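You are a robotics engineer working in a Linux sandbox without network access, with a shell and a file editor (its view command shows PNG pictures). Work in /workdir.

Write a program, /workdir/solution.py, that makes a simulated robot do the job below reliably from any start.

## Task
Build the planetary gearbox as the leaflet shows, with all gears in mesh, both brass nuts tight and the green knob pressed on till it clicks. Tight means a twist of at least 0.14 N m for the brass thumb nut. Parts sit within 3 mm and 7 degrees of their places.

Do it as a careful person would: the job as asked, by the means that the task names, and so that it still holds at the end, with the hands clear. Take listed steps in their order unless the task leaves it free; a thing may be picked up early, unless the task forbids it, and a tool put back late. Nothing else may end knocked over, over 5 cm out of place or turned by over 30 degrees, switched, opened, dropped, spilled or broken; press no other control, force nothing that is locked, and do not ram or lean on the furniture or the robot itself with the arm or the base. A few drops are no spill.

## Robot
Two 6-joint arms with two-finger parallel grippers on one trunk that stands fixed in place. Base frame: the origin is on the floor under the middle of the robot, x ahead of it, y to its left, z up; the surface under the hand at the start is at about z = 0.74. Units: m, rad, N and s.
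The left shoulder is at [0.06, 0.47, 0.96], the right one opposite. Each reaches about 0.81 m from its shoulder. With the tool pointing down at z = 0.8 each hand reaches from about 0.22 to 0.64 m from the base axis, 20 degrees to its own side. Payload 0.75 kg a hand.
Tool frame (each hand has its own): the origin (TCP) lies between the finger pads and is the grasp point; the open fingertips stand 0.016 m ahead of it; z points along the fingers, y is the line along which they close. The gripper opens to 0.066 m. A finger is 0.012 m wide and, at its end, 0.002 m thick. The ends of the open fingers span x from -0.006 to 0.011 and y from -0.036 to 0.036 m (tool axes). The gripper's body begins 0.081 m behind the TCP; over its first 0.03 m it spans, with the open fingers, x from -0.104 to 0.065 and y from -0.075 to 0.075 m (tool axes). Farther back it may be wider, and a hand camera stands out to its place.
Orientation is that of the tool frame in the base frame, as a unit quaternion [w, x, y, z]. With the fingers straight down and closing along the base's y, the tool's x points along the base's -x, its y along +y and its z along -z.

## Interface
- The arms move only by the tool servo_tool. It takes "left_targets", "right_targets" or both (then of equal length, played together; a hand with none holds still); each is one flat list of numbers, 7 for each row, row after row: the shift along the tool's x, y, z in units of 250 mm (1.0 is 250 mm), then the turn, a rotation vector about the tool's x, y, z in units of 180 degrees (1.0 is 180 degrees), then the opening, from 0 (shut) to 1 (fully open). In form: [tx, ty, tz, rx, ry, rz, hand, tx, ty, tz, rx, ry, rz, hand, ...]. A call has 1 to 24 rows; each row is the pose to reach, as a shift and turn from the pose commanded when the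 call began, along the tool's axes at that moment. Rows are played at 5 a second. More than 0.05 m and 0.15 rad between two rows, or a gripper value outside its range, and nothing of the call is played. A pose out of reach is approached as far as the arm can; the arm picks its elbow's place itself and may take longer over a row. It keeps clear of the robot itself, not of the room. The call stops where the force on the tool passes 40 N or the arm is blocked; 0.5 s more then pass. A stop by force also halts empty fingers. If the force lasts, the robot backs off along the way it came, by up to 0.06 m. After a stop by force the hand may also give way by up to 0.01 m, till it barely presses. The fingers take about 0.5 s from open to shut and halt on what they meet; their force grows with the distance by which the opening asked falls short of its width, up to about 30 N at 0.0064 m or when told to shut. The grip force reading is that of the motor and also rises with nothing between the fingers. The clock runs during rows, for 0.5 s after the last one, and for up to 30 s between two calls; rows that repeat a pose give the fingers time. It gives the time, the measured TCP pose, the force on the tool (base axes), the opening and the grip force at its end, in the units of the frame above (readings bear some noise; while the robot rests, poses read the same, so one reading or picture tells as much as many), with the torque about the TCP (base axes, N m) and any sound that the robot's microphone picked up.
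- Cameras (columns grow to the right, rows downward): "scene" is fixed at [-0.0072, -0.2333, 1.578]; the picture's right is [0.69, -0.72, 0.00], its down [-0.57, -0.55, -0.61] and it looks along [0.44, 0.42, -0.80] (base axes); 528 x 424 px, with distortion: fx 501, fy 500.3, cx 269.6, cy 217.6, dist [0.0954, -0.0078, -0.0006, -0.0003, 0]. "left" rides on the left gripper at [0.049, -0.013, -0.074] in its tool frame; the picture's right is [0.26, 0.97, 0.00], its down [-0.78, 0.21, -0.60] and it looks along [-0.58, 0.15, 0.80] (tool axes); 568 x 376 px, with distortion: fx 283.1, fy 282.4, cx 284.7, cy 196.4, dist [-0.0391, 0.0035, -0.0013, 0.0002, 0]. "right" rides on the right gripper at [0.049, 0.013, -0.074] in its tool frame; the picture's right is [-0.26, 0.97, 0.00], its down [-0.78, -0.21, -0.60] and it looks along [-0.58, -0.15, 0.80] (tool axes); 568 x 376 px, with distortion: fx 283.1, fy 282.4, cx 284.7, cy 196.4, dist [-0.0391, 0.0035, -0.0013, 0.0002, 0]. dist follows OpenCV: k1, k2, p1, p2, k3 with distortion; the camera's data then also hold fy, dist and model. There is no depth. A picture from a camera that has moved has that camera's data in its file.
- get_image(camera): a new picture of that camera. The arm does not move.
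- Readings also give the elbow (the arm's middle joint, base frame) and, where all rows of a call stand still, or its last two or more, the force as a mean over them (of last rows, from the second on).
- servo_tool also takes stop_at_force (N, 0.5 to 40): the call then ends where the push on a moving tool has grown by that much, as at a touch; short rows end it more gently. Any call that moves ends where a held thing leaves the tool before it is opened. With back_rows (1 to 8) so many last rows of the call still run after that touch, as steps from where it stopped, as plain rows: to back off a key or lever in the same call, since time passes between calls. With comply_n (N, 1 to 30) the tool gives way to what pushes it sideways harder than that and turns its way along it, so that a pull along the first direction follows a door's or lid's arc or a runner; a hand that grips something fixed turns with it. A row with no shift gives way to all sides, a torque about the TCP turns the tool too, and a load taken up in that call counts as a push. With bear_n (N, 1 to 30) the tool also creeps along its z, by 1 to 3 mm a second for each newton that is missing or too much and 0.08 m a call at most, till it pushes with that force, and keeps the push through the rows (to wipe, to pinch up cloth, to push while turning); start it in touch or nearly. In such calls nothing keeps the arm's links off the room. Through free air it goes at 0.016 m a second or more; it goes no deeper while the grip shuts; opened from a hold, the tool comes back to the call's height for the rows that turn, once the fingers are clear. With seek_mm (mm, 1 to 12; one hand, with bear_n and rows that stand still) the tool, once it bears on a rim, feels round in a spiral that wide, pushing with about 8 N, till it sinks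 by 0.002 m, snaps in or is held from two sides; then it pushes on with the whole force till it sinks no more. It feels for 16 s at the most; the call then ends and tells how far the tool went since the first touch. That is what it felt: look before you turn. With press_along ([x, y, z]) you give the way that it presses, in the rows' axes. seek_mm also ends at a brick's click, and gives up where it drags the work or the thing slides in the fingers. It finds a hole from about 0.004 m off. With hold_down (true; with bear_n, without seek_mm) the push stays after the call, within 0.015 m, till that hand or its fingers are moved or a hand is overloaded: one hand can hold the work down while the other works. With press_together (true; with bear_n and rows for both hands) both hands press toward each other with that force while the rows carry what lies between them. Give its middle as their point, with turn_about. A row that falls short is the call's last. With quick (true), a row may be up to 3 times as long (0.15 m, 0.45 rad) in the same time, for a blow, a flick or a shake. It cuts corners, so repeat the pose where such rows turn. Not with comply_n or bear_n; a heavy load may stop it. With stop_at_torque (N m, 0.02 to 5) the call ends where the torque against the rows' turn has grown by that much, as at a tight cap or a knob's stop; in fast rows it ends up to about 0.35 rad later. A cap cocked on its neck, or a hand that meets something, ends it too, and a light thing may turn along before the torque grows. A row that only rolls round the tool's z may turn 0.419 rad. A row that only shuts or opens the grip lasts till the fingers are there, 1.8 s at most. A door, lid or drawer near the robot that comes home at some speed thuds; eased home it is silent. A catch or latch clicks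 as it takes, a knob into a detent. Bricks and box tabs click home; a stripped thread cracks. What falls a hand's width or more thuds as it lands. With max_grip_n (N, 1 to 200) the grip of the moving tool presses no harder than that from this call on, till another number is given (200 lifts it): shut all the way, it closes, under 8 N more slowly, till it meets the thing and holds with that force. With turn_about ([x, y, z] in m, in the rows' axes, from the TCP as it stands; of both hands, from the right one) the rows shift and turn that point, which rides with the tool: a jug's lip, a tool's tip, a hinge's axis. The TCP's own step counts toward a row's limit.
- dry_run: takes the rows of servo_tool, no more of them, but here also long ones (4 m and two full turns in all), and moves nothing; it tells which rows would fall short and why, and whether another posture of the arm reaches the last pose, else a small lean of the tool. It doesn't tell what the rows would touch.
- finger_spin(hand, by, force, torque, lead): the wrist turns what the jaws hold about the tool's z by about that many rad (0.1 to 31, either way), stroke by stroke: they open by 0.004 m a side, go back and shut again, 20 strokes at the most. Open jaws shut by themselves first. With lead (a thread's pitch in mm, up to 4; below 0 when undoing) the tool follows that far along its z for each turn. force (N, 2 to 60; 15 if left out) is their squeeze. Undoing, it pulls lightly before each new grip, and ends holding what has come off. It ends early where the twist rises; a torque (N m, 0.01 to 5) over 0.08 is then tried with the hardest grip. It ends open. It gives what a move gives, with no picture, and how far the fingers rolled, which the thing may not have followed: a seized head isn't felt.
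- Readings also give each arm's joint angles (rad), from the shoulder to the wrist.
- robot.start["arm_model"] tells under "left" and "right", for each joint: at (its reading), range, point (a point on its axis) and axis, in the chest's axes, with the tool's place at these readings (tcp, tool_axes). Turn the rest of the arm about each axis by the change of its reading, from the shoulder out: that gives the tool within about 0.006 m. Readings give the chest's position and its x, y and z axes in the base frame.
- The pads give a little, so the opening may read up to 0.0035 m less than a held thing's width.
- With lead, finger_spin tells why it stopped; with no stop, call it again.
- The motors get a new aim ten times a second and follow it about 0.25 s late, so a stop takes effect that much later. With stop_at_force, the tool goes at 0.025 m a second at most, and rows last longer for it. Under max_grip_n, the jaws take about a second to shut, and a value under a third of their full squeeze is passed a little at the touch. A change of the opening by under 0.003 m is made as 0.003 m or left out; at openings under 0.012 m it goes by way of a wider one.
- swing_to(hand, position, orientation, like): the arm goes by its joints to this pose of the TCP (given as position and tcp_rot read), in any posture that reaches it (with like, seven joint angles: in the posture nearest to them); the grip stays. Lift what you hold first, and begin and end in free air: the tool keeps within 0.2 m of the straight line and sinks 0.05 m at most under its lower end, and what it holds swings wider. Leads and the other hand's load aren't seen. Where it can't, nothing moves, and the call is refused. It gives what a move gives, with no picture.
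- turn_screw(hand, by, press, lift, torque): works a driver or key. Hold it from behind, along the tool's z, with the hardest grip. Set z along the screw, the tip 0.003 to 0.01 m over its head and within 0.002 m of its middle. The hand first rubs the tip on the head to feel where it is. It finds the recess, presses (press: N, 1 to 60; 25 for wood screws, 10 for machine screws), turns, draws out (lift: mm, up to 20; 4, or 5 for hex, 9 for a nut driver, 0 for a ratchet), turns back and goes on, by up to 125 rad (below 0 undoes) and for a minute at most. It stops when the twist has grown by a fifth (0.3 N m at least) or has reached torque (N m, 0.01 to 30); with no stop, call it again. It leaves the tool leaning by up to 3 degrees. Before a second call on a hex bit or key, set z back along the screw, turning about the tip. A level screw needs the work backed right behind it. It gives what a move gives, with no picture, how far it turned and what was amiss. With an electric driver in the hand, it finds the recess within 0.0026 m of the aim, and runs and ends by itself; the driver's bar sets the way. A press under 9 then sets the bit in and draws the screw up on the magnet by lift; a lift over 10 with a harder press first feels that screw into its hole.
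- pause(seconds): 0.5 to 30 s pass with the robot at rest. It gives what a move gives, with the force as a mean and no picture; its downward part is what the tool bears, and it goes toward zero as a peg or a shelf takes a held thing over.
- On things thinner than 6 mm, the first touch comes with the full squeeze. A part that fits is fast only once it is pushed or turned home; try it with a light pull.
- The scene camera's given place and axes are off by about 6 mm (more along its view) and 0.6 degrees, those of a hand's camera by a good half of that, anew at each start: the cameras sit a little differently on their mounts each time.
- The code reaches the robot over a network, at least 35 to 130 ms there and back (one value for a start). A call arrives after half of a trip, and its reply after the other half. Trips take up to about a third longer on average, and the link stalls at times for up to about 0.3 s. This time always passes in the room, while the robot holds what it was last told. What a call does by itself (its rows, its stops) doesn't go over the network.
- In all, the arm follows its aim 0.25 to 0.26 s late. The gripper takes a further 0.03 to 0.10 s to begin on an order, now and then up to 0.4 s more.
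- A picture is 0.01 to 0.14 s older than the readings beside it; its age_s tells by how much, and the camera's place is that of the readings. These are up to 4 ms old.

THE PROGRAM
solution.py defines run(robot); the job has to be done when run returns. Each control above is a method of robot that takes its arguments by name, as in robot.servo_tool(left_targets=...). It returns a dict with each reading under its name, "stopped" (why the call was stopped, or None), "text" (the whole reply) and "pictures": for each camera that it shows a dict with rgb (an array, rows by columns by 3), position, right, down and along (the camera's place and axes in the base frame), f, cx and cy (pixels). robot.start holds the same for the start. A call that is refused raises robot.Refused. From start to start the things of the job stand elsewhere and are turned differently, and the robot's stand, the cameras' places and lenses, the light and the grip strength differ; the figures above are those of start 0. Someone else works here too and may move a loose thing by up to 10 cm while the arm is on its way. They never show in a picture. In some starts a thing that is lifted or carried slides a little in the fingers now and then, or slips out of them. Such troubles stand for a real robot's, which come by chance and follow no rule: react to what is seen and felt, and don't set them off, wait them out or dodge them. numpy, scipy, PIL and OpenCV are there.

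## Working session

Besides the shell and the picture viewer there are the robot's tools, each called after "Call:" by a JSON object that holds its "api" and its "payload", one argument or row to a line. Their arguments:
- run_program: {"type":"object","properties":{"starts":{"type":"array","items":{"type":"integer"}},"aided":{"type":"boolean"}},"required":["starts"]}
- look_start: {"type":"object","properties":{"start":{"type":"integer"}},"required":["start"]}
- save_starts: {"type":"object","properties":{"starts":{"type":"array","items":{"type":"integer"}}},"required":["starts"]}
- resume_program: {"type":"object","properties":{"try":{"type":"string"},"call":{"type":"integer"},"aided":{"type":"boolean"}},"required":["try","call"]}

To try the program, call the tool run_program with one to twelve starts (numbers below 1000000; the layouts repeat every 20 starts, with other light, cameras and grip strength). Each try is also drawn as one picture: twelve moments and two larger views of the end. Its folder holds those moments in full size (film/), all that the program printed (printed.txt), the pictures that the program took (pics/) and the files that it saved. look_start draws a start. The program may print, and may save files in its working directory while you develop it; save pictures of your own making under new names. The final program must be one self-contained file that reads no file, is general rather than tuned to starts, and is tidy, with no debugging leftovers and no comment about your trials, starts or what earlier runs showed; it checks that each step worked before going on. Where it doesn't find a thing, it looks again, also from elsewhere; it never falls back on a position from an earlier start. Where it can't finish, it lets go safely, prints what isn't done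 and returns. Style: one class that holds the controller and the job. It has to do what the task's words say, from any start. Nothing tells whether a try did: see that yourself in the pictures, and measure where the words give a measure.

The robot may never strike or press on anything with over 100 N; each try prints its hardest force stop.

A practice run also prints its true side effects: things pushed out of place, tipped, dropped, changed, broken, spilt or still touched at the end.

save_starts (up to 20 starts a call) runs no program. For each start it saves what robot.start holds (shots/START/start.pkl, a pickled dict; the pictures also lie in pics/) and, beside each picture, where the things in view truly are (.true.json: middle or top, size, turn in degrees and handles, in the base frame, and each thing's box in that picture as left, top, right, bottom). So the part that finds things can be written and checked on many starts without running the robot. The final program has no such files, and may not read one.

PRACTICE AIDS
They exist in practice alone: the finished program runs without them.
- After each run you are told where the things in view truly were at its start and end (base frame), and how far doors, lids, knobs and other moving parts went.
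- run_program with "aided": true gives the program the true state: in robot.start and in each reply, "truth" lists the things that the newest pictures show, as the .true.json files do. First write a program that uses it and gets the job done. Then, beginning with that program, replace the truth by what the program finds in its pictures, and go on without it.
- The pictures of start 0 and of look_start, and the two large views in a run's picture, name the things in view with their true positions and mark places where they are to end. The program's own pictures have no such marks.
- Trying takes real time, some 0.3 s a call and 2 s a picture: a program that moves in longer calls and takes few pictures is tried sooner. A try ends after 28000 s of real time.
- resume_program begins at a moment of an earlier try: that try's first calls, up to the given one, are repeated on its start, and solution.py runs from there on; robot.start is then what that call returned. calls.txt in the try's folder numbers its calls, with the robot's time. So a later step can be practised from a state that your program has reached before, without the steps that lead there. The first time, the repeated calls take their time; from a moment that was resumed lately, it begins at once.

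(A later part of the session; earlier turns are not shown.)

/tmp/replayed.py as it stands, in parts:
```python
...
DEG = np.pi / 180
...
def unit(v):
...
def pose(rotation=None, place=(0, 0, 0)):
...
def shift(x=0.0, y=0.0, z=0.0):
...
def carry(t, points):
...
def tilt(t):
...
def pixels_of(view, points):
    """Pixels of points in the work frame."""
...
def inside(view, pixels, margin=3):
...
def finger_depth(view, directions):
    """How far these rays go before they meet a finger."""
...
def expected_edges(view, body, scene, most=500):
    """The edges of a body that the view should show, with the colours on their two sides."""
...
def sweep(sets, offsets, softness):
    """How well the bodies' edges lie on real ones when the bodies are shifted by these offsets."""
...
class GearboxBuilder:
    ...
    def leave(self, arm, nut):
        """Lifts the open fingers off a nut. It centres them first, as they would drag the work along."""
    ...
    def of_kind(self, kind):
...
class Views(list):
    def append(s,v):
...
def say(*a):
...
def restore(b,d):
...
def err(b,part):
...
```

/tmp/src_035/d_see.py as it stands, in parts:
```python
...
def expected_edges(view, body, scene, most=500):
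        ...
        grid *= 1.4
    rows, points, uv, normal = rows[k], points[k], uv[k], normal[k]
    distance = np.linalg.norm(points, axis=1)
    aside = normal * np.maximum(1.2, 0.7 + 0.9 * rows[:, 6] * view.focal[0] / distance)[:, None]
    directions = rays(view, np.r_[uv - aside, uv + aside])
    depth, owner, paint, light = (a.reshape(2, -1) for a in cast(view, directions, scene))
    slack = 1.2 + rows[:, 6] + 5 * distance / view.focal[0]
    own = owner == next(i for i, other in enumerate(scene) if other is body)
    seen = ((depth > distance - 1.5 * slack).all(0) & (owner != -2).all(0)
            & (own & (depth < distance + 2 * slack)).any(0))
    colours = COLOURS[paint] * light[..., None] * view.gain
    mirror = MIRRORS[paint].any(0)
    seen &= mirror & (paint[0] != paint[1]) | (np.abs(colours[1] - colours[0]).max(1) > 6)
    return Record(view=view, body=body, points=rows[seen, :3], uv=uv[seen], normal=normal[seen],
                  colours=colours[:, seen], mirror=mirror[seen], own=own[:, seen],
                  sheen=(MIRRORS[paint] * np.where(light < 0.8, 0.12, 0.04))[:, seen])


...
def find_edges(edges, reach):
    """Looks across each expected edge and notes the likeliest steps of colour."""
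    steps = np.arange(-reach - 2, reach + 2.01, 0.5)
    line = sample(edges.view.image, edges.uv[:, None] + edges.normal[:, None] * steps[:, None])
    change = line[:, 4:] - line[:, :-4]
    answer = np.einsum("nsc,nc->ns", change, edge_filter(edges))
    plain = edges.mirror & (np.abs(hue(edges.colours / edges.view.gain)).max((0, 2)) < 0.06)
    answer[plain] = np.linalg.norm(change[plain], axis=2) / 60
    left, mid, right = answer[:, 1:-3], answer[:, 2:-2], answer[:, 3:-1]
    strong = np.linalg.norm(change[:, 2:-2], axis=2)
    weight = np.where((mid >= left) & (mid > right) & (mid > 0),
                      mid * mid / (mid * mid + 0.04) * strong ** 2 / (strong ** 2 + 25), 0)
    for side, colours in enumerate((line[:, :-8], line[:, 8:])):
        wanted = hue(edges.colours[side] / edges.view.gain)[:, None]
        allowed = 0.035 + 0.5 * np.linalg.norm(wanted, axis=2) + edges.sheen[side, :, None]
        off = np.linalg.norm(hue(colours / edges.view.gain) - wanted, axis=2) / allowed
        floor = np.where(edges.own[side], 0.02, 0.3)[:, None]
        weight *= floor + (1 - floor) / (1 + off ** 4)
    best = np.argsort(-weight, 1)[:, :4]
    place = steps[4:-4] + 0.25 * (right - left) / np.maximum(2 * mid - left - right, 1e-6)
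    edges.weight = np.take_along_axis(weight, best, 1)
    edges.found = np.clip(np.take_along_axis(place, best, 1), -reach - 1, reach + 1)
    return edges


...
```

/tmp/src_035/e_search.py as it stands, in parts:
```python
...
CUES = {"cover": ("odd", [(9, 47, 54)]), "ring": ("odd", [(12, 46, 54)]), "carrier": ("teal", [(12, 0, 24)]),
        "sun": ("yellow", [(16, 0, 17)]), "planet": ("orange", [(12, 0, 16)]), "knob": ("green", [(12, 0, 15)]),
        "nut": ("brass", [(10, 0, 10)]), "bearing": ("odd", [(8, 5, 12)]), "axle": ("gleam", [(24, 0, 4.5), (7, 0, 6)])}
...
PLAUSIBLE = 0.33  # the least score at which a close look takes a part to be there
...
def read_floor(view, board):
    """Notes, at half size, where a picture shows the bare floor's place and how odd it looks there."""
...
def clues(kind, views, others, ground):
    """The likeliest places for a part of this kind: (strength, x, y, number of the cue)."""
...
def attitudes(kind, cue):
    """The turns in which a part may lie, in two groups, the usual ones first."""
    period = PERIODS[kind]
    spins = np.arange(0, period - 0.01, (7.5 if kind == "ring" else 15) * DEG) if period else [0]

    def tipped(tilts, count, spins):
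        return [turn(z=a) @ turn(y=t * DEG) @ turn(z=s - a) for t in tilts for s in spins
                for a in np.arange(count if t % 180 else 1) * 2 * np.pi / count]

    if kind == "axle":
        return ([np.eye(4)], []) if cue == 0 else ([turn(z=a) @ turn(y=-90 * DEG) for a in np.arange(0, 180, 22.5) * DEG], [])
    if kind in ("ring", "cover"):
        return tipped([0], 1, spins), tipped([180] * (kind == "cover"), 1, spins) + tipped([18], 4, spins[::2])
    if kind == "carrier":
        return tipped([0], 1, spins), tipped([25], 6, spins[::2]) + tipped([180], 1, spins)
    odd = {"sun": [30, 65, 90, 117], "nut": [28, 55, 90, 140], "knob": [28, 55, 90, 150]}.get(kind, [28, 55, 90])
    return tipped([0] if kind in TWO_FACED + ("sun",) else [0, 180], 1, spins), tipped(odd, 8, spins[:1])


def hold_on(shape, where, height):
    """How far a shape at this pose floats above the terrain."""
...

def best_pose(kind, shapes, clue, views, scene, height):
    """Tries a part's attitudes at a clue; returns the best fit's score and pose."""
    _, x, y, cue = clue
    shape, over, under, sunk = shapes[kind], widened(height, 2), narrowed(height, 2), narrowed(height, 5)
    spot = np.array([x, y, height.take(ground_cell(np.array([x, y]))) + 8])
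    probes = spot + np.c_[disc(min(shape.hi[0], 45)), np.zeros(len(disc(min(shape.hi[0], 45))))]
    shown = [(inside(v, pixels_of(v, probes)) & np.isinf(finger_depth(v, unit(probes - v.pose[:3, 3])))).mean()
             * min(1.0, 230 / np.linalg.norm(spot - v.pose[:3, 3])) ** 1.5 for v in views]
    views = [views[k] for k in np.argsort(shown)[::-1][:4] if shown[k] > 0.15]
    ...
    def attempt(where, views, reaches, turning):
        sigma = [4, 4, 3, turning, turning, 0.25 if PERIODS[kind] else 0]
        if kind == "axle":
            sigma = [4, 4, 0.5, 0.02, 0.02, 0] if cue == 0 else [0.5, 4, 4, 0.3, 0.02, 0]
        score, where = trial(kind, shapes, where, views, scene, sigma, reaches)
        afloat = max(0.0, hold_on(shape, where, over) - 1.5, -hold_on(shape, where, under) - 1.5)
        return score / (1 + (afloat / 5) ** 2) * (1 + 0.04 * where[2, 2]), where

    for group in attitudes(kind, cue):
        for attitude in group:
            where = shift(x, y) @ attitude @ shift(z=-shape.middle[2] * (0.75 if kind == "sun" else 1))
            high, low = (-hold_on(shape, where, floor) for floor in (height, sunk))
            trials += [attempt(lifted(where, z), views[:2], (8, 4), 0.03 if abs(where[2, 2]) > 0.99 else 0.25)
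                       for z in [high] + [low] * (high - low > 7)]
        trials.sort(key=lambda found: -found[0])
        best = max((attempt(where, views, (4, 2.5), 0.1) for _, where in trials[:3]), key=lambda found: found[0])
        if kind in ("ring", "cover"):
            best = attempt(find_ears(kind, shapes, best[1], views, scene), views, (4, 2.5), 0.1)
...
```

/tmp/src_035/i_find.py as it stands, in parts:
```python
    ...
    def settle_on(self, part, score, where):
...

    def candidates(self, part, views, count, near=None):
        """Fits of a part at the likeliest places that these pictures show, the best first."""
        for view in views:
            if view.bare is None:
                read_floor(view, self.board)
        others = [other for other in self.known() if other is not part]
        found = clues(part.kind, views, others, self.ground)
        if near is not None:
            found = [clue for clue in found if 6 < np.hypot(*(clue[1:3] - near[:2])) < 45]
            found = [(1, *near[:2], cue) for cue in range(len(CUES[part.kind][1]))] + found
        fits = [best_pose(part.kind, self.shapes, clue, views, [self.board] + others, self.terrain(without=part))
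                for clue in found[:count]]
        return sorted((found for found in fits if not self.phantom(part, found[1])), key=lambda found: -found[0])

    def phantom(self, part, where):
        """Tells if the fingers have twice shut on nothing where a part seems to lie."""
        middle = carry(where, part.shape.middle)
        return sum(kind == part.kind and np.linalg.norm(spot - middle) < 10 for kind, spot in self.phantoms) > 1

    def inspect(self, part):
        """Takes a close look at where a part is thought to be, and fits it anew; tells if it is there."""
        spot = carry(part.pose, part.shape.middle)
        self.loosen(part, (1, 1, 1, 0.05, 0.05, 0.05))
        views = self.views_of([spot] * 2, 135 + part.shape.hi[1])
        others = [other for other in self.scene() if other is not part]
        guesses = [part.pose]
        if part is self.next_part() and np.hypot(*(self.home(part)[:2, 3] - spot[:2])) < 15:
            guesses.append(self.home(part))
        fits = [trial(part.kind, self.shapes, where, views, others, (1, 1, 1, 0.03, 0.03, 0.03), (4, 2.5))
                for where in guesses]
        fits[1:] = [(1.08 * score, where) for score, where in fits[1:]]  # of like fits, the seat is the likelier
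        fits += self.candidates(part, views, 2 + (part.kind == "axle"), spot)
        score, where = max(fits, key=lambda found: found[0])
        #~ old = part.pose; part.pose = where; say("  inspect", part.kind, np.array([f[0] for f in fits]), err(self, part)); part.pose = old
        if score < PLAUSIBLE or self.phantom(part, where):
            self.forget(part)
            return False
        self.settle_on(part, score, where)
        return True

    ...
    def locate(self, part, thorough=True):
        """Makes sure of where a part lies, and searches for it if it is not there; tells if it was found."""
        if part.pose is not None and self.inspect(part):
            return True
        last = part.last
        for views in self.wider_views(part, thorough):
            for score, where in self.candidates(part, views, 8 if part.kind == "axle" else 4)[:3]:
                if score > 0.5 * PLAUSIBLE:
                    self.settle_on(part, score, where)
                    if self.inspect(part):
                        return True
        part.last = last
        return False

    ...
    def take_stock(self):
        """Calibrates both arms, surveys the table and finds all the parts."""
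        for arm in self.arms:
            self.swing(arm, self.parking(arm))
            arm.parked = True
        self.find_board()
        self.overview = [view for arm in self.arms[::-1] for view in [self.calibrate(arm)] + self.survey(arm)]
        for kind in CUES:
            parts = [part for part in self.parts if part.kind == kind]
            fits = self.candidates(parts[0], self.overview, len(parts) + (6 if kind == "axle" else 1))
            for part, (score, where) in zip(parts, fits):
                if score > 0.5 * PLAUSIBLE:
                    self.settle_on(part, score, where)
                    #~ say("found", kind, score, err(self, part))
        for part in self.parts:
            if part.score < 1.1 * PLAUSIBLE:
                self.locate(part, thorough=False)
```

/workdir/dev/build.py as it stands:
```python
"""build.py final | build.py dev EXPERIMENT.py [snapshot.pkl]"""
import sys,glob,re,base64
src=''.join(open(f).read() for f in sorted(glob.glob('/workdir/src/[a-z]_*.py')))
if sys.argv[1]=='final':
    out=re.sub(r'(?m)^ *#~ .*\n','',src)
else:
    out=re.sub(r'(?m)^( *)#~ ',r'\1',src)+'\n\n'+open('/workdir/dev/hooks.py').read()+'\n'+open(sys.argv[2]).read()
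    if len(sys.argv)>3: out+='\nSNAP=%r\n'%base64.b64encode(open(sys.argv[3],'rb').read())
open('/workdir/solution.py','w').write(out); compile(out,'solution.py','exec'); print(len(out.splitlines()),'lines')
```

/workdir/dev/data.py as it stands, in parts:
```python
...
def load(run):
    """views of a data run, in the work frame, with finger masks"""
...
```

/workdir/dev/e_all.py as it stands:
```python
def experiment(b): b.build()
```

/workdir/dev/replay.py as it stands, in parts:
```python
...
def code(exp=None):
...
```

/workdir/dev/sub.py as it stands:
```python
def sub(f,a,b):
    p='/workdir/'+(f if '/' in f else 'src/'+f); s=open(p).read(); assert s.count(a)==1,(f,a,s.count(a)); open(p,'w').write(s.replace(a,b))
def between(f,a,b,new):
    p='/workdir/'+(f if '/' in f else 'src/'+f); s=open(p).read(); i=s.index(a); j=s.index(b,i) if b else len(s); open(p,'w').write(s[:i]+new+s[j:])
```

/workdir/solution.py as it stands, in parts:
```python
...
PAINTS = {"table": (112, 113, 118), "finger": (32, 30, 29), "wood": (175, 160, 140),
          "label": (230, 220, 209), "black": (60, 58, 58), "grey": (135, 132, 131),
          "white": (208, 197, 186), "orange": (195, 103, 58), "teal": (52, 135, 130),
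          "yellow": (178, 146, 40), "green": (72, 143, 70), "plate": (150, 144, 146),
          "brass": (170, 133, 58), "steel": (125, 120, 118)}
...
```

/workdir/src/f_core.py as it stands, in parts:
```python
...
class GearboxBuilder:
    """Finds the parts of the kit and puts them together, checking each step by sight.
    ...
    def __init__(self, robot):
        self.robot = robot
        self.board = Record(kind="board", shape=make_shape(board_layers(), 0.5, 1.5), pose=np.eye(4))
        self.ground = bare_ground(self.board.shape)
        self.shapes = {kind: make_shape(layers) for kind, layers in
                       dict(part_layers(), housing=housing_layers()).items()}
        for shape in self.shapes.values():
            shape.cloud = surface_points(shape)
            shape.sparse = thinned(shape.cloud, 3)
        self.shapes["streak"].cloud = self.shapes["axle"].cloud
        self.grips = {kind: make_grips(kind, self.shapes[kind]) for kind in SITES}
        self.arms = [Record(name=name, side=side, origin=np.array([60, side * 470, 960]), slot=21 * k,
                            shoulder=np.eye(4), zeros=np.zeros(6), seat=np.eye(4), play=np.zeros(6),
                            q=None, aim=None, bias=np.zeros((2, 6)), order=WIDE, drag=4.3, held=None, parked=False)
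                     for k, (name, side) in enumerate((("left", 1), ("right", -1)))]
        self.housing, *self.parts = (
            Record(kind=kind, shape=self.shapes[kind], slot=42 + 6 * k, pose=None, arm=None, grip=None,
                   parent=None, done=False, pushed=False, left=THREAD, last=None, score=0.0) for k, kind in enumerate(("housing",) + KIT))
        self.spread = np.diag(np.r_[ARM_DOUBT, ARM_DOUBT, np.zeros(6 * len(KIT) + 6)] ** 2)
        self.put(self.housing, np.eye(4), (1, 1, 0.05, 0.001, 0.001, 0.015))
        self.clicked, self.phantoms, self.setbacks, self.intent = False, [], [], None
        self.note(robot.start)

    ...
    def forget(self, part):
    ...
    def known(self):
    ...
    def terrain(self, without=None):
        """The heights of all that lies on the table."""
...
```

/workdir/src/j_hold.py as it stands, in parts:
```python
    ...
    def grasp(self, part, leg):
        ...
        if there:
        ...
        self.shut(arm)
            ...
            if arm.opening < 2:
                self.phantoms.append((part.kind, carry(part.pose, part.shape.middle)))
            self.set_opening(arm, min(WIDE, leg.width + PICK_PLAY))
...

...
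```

```bash
cd /workdir; PYTHONPATH=dev:$PYTHONPATH python - <<'EOF'
from sub import *
sub('e_search.py','''def best_pose(kind, shapes, clue, views, scene, height):''','''def centred(shape, where, views, scene):
    """Shifts a broad part to where the pictures show the most of its edges."""
    body, line = Record(shape=shape, pose=where), np.arange(-12, 12.1, 1.5)
    offsets = np.stack(np.meshgrid(line, line, [0]), -1).reshape(-1, 3)
    sets = [expected_edges(view, body, scene + [body], 200) for view in views]
    answers = [sweep([edges], offsets, 1.3) * len(edges.uv) for edges in sets if len(edges.uv) >= 16]
    return shift(*offsets[np.sum(answers, 0).argmax()]) @ where if answers else where


def best_pose(kind, shapes, clue, views, scene, height):''')
sub('e_search.py','''    for group in attitudes(kind, cue):
''','''    if kind in ("ring", "cover"):
        x, y = centred(shape, shift(x, y, -hold_on(shape, shift(x, y), sunk)), views, scene)[:2, 3]
    for group in attitudes(kind, cue):
''')
between('i_find.py','    def candidates(','    def phantom(','''    def candidates(self, part, views, count, near=None):
        """Fits of a part at the likeliest places that these pictures show, the best first."""
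        for view in views:
            if view.bare is None:
                read_floor(view, self.board)
        others = [other for other in self.known() if other is not part]
        found = clues(part.kind, views, others, self.ground)
        if near is None:
            found.sort(key=lambda clue: self.times(self.blanks, part, clue[1:3]))
        else:
            found = [clue for clue in found if 6 < np.hypot(*(clue[1:3] - near[:2])) < 45]
            found = [(1, *near[:2], cue) for cue in range(len(CUES[part.kind][1]))] + found
        fits = [best_pose(part.kind, self.shapes, clue, views, [self.board] + others, self.terrain(without=part))
                for clue in found[:count]]
        kept = []
        for score, where in sorted(fits, key=lambda found: -found[0]):
            spot = carry(where, part.shape.middle)
            if not self.phantom(part, where) and all(np.linalg.norm(spot - other) > 9 for _, _, other in kept):
                kept.append((score * 0.7 ** (self.times(self.blanks, part, spot) * (near is None)), where, spot))
        return sorted((found[:2] for found in kept), key=lambda found: -found[0])

    def times(self, notes, part, spot):
        """How many of these notes are about this kind of part at this spot."""
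        return sum(kind == part.kind and np.hypot(*(place[:2] - spot[:2])) < 10 for kind, place in notes)

''')
between('i_find.py','        middle = carry(where, part.shape.middle)\n        return sum(kind','    def inspect(','''        return self.times(self.misgrips, part, carry(where, part.shape.middle)) > 1

''')
sub('j_hold.py','self.phantoms.append','self.misgrips.append')
sub('f_core.py','''self.clicked, self.phantoms, self.setbacks, self.intent = False, [], [], None''','''self.clicked, self.blanks, self.misgrips, self.setbacks, self.intent = False, [], [], [], None''')
sub('i_find.py','''            self.forget(part)
            return False''','''            self.blanks.append((part.kind, spot))
            self.forget(part)
            return False''')
sub('i_find.py','''            for score, where in self.candidates(part, views, 8 if part.kind == "axle" else 4)[:3]:
                if score > 0.5 * PLAUSIBLE:''','''            for k, (score, where) in enumerate(self.candidates(part, views, 20 if part.kind == "axle" else 4)[:3]):
                if score > 0.5 * PLAUSIBLE or k == 0:''')
between('i_find.py','''            fits = self.candidates(parts[0]''',None,'''            fits = self.candidates(parts[0], self.overview, 24 if kind == "axle" else len(parts) + 1)
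            for part, (score, where) in zip(parts, fits):
                if score > 0.5 * PLAUSIBLE:
                    self.settle_on(part, score, where)
                    #~ say("found", kind, score, err(self, part))
            for part in parts:
                if part.score < 1.1 * PLAUSIBLE:
                    self.locate(part, thorough=False)
''')
EOF
cat > dev/t33.py <<'EOF'
# whole stock-taking on cached surveys (no inspections)
from replay import *
import time
ns=code(); globals().update({k:v for k,v in ns.items() if k not in('run','print')})
class R: start=pickle.load(open('runs/010_start100/tape.pkl','rb'))['start']
b=GearboxBuilder(R)
NM={'bearing':'bearing','carrier':'carrier','axle':'axle','planet':'planet gear','ring':'ring gear','sun':'sun','cover':'cover','nut':'nut','knob':'knob'}
for run in sys.argv[1:]:
    d=pickle.load(open(f'dev/surv/{run}.pkl','rb')); restore(b,d['snap']); t0=time.time()
    V=[Record(**dict(v,bare=None)) for v in d['views']]
    for v in V: v.image=v.image.astype(np.float32)
    for p in b.parts: p.pose=None
    line=run
    for kind in CUES:
        parts=b.of_kind(kind); A=[t for t in d['truth'] if NM[kind] in t['name']]
        fits=b.candidates(parts[0],V,24 if kind=='axle' else len(parts)+1); line+=f' {kind[:3]}'
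        for k,(score,where) in enumerate(fits[:len(parts)+(kind=='axle')]):
            m=carry(where,b.shapes[kind].middle); t=min(A,key=lambda t:np.linalg.norm(t['at']-m)); e=np.linalg.norm(t['at']-m)
            line+=f' {score:.2f}'+(f'(!{e:.0f})' if e>3 else '')
            if k<len(parts) and score>.5*PLAUSIBLE: b.settle_on(parts[k],score,where)
    print(line,round(time.time()-t0),'s',flush=True)
EOF
ls dev/surv/*.pkl | xargs -n1 basename | sed 's/.pkl//' > /tmp/sv.txt; (python dev/t33.py $(grep 035 /tmp/sv.txt) > /tmp/o1.txt 2>&1 & python dev/t33.py $(grep 010 /tmp/sv.txt) > /tmp/o2.txt 2>&1; wait); cat /tmp/o1.txt /tmp/o2.txt
```

```text
035_start101 cov 0.68 rin 0.60 car 0.66(!14) sun 0.54 pla 0.59 0.57 0.57 kno 0.71 nut 0.60 0.47 bea 0.71 axl 0.62 0.57 0.56 0.37(!10) 28 s
035_start102 cov 0.76 rin 0.62 car 0.70(!13) sun 0.21 pla 0.67 0.67 0.59 kno 0.68 nut 0.71 0.60 bea 0.52 axl 0.64 0.61 0.59 0.13(!342) 22 s
035_start103 cov 0.71 rin 0.65 car 0.64 sun 0.55 pla 0.63 0.56 0.54 kno 0.60 nut 0.58 0.55 bea 0.52 axl 0.60 0.58 0.46 0.16(!119) 23 s
035_start104 cov 0.72 rin 0.66 car 0.72(!13) sun 0.47 pla 0.57 0.57 0.56 kno 0.70 nut 0.55 0.54 bea 0.62 axl 0.65 0.55 0.49 0.16(!87) 25 s
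035_start106 cov 0.70 rin 0.60 car 0.71(!13) sun 0.55 pla 0.65 0.65 0.61 kno 0.65 nut 0.68 0.64 bea 0.58 axl 0.59 0.59 0.55 0.50(!25) 27 s
035_start107 cov 0.69 rin 0.62 car 0.68(!13) sun 0.54 pla 0.65 0.64 0.62 kno 0.70 nut 0.65 0.63 bea 0.58 axl 0.63 0.62 0.54(!45) 0.40 23 s
035_start109 cov 0.72 rin 0.63 car 0.69 sun 0.44 pla 0.66 0.62 0.60 kno 0.73 nut 0.64 0.61 bea 0.65 axl 0.56 0.54 0.52 0.18(!95) 21 s
035_start110 cov 0.69 rin 0.59 car 0.71(!13) sun 0.52 pla 0.62 0.62 0.58 kno 0.61 nut 0.57 0.56 bea 0.63 axl 0.53 0.52 0.46 0.18(!326) 26 s
010_start100 cov 0.74 rin 0.63 car 0.71(!13) sun 0.46 pla 0.63 0.63 0.56 kno 0.69 nut 0.69 0.64 bea 0.64 axl 0.61 0.59 0.56 0.28(!361) 23 s
010_start101 cov 0.72 rin 0.57 car 0.66(!14) sun 0.58 pla 0.64 0.64 0.60 kno 0.65 nut 0.62 0.60 bea 0.60 axl 0.59 0.56 0.56 0.27(!15) 25 s
010_start102 cov 0.77 rin 0.59 car 0.69(!13) sun 0.31 pla 0.66 0.66 0.57 kno 0.67 nut 0.70 0.62 bea 0.54 axl 0.65 0.62 0.48 0.20(!476) 24 s
010_start103 cov 0.74 rin 0.65 car 0.65(!13) sun 0.55 pla 0.67 0.61 0.55 kno 0.62 nut 0.61 0.57 bea 0.53 axl 0.59 0.54 0.44 0.19(!124) 24 s
010_start104 cov 0.73 rin 0.67 car 0.73(!13) sun 0.47 pla 0.59 0.59 0.58 kno 0.72 nut 0.57 0.55 bea 0.62 axl 0.66 0.53 0.49 0.18(!103) 24 s
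010_start105 cov 0.68 rin 0.65 car 0.61 sun 0.54 pla 0.64 0.63 0.56 kno 0.65 nut 0.63 0.53 bea 0.59 axl 0.54 0.54 0.53 0.24(!343) 23 s
010_start106 cov 0.70 rin 0.63 car 0.70(!13) sun 0.56 pla 0.68 0.64 0.60 kno 0.67 nut 0.66 0.65 bea 0.64 axl 0.65 0.58 0.51 0.17(!92) 23 s
010_start107 cov 0.69 rin 0.63 car 0.68(!13) sun 0.53 pla 0.65 0.64 0.62 kno 0.69 nut 0.65 0.64 bea 0.58 axl 0.64 0.61 0.41 0.34(!9) 24 s
010_start108 cov 0.71 rin 0.57 car 0.59 sun 0.46 pla 0.61 0.60 0.60 kno 0.70 nut 0.58 0.42 bea 0.52 axl 0.52 0.47 0.47 0.21(!502) 27 s
010_start109 cov 0.71 rin 0.61 car 0.72 sun 0.45 pla 0.66 0.60 0.59 kno 0.67 nut 0.64 0.59 bea 0.65 axl 0.60 0.59 0.45 0.19(!94) 20 s
```

```bash
cd /workdir; cat > dev/t34.py <<'EOF'
# crops of the best axle fits in cached surveys
from replay import *
ns=code(); globals().update({k:v for k,v in ns.items() if k not in('run','print')})
class R: start=pickle.load(open('runs/010_start100/tape.pkl','rb'))['start']
b=GearboxBuilder(R); rows=[]
for run in sys.argv[1:]:
    d=pickle.load(open(f'dev/surv/{run}.pkl','rb')); restore(b,d['snap'])
    V=[Record(**dict(v,bare=None)) for v in d['views']]
    for v in V: v.image=v.image.astype(np.float32)
    for p in b.parts: p.pose=None
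    for kind in CUES:
        parts=b.of_kind(kind)
        fits=b.candidates(parts[0],V,24 if kind=='axle' else len(parts)+1)
        if kind!='axle':
            for p,f in zip(parts,fits): b.settle_on(p,*f)
    print([(t['at'].round(),t['tilt']) for t in d['truth'] if 'axle' in t['name']])
    for sc,w in fits[:5]:
        m=carry(w,(0,0,12)); print(round(sc,2),m.round(),round(tilt(w)/DEG)); ims=[]
        for v in V:
            uv=pixels_of(v,m[None])
            if inside(v,uv,6)[0] and np.isinf(finger_depth(v,unit(m[None]-v.pose[:3,3])))[0]:
                im=cv2.resize(cv2.getRectSubPix(v.image,(90,56),tuple(map(float,uv[0]))),None,fx=3,fy=3)[...,::-1].clip(0,255).astype(np.uint8).copy()
                for e in pixels_of(v,carry(w,[(0,0,0),(0,0,24)])): cv2.circle(im,tuple(((e-uv[0])*3+[135,84]).astype(int).tolist()),2,(0,0,255),-1)
                ims.append((np.linalg.norm(m-v.pose[:3,3]),im))
        ims=[i for _,i in sorted(ims,key=lambda x:x[0])][:4]; ims+=[np.zeros((168,270,3),np.uint8)]*(4-len(ims)); im=np.hstack(ims).copy()
        cv2.putText(im,f'{run} {sc:.2f}',(2,12),0,.45,(0,255,255)); rows.append(im)
cv2.imwrite('v/a.png',np.vstack([r for k,r in enumerate(rows) if k%5 in (2,3)]))
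EOF
python dev/t34.py 035_start107 035_start106 035_start101
```

```text
[(array([-146.,    1.,   -7.]), 89), (array([-119.,  209.,   12.]), 0), (array([-46., 103.,  12.]), 0)]
0.63 [-46. 102.  11.] 1
0.62 [-119.  209.   12.] 1
0.54 [-117.   31.   10.] 4
0.4 [-147.    1.   -7.] 89
0.25 [ 52. 131.  11.] 5
[(array([-175.,  255.,   -7.]), 90), (array([-17., 106.,  12.]), 0), (array([-141.,  -36.,    0.]), 0)]
0.59 [-175.  255.   -5.] 89
0.59 [-17. 106.  11.] 2
0.55 [-141.  -36.   -0.] 1
0.5 [-121.  -27.   12.] 4
0.21 [105. 382.  -1.] 9
[(array([-50., 120.,  12.]), 0), (array([-154.,   21.,   -7.]), 90), (array([-148.,   71.,   -7.]), 90)]
0.62 [-50. 120.  11.] 1
0.57 [-154.   21.   -7.] 90
0.56 [-148.   72.   -7.] 90
0.37 [-142.   69.   -0.] 5
0.15 [ 38. 187.  12.] 1
```

View /workdir/v/a.png

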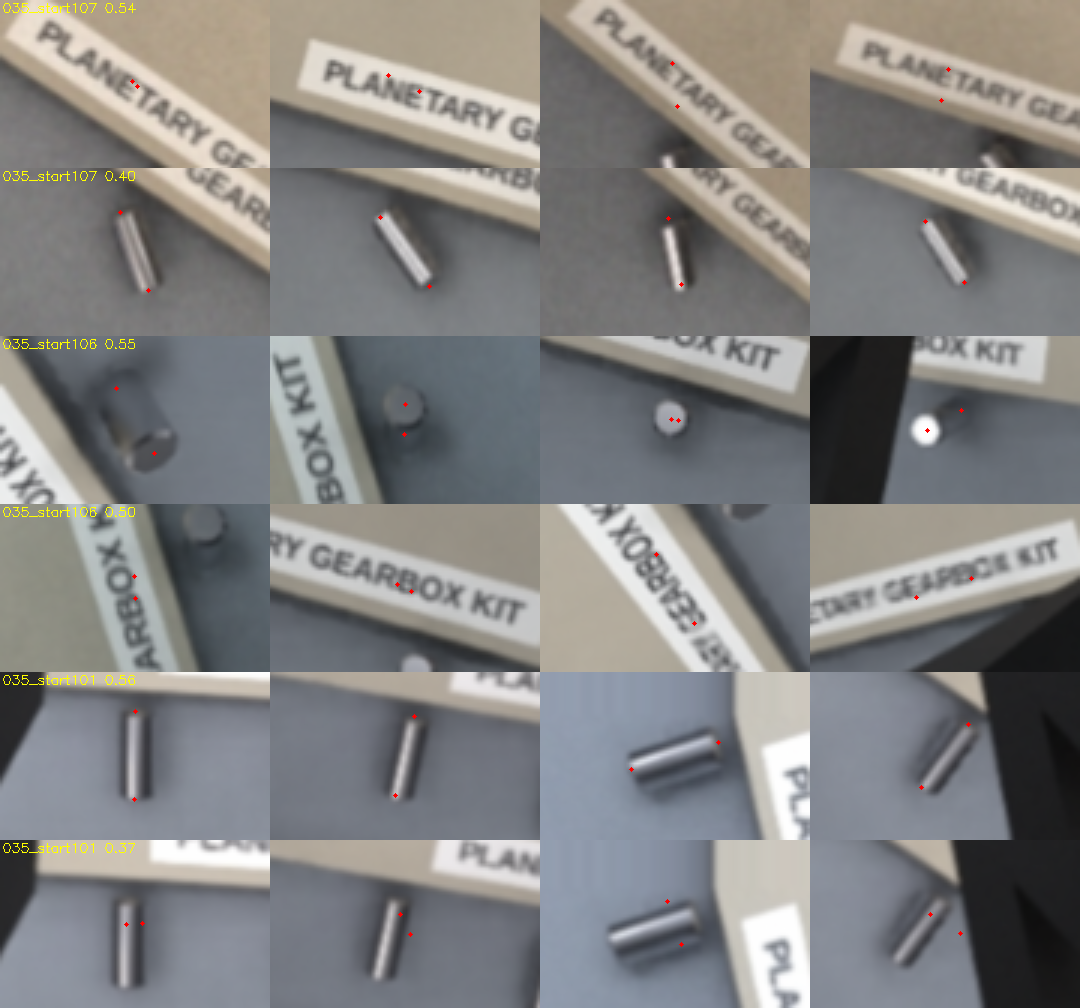

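```bash
cd /workdir; PYTHONPATH=dev:$PYTHONPATH python - <<'EOF'
from sub import *
sub('d_see.py','''    seen = ((depth > distance - 1.5 * slack).all(0) & (owner != -2).all(0)
''','''    lettered = (paint == list(PAINTS).index("label")) & ~own
    seen = ((depth > distance - 1.5 * slack).all(0) & ((owner != -2) & ~lettered).all(0)
''')
sub('i_find.py','np.linalg.norm(spot - other) > 9 for','np.hypot(*(spot - other)[:2]) > 9 for')
EOF
(python dev/t33.py 035_start107 035_start101 035_start110 010_start107 > /tmp/o1.txt 2>&1 & python dev/t33.py 035_start106 010_start106 010_start109 010_start100 > /tmp/o2.txt 2>&1; wait); cat /tmp/o1.txt /tmp/o2.txt; python dev/build.py dev dev/e_all.py; python -m pyflakes solution.py 2>/dev/null | head; rm -rf /tmp/src_036; cp -r src /tmp/src_036
```

```text
035_start107 cov 0.69 rin 0.62 car 0.68(!13) sun 0.54 pla 0.65 0.64 0.62 kno 0.70 nut 0.65 0.63 bea 0.58 axl 0.63 0.62 0.41(!46) 0.40 22 s
035_start101 cov 0.68 rin 0.60 car 0.66(!14) sun 0.54 pla 0.59 0.57 0.57 kno 0.71 nut 0.60 0.47 bea 0.71 axl 0.62 0.57 0.56 0.15(!111) 24 s
035_start110 cov 0.69 rin 0.59 car 0.71(!13) sun 0.52 pla 0.62 0.62 0.58 kno 0.61 nut 0.57 0.56 bea 0.63 axl 0.53 0.52 0.46 0.18(!326) 26 s
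010_start107 cov 0.69 rin 0.63 car 0.68(!13) sun 0.53 pla 0.65 0.64 0.62 kno 0.69 nut 0.65 0.64 bea 0.58 axl 0.64 0.61 0.41 0.28(!325) 23 s
035_start106 cov 0.70 rin 0.60 car 0.71(!13) sun 0.55 pla 0.65 0.65 0.61 kno 0.65 nut 0.68 0.64 bea 0.58 axl 0.59 0.59 0.55 0.50(!26) 26 s
010_start106 cov 0.70 rin 0.63 car 0.70(!13) sun 0.56 pla 0.68 0.64 0.60 kno 0.67 nut 0.66 0.65 bea 0.64 axl 0.65 0.58 0.51 0.17(!92) 22 s
010_start109 cov 0.71 rin 0.61 car 0.72 sun 0.45 pla 0.66 0.60 0.59 kno 0.67 nut 0.64 0.59 bea 0.65 axl 0.60 0.59 0.45 0.19(!94) 21 s
010_start100 cov 0.74 rin 0.63 car 0.71(!13) sun 0.46 pla 0.63 0.63 0.56 kno 0.69 nut 0.69 0.64 bea 0.64 axl 0.61 0.59 0.56 0.28(!361) 24 s
2357 lines
```

```bash
cd /workdir; PYTHONPATH=dev:$PYTHONPATH python - <<'EOF'
from sub import *
sub('d_see.py','''    lettered = (paint == list(PAINTS).index("label")) & ~own
    seen = ((depth > distance - 1.5 * slack).all(0) & ((owner != -2) & ~lettered).all(0)
''','''    seen = ((depth > distance - 1.5 * slack).all(0) & (owner != -2).all(0)
''')
sub('d_see.py','''own=own[:, seen],
''','''own=own[:, seen],
                  lettered=((paint == list(PAINTS).index("label")) & ~own).any(0)[seen],
''')
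sub('d_see.py','''    best = np.argsort(-weight, 1)[:, :4]
''','''    weight[edges.lettered] *= 0.25  # the letters on the board's label have edges everywhere
    best = np.argsort(-weight, 1)[:, :4]
''')
EOF
(python dev/t33.py 035_start107 035_start101 > /tmp/o1.txt 2>&1 & python dev/t33.py 035_start106 010_start107 > /tmp/o2.txt 2>&1; wait); cat /tmp/o1.txt /tmp/o2.txt
```

```text
035_start107 cov 0.69 rin 0.62 car 0.68(!13) sun 0.54 pla 0.65 0.64 0.62 kno 0.70 nut 0.65 0.63 bea 0.58 axl 0.63 0.62 0.40 0.28(!47) 23 s
035_start101 cov 0.68 rin 0.60 car 0.66(!14) sun 0.54 pla 0.59 0.57 0.57 kno 0.71 nut 0.60 0.47 bea 0.71 axl 0.62 0.57 0.56 0.15(!111) 24 s
035_start106 cov 0.70 rin 0.60 car 0.71(!13) sun 0.55 pla 0.65 0.65 0.61 kno 0.65 nut 0.68 0.64 bea 0.58 axl 0.59 0.59 0.55 0.33(!26) 27 s
010_start107 cov 0.69 rin 0.63 car 0.68(!13) sun 0.53 pla 0.65 0.64 0.62 kno 0.69 nut 0.65 0.64 bea 0.58 axl 0.64 0.61 0.41 0.28(!325) 22 s
```

```bash
cd /workdir; python dev/build.py dev dev/e_all.py; rm -rf /tmp/src_036; cp -r src /tmp/src_036
```

```text
2358 lines
```

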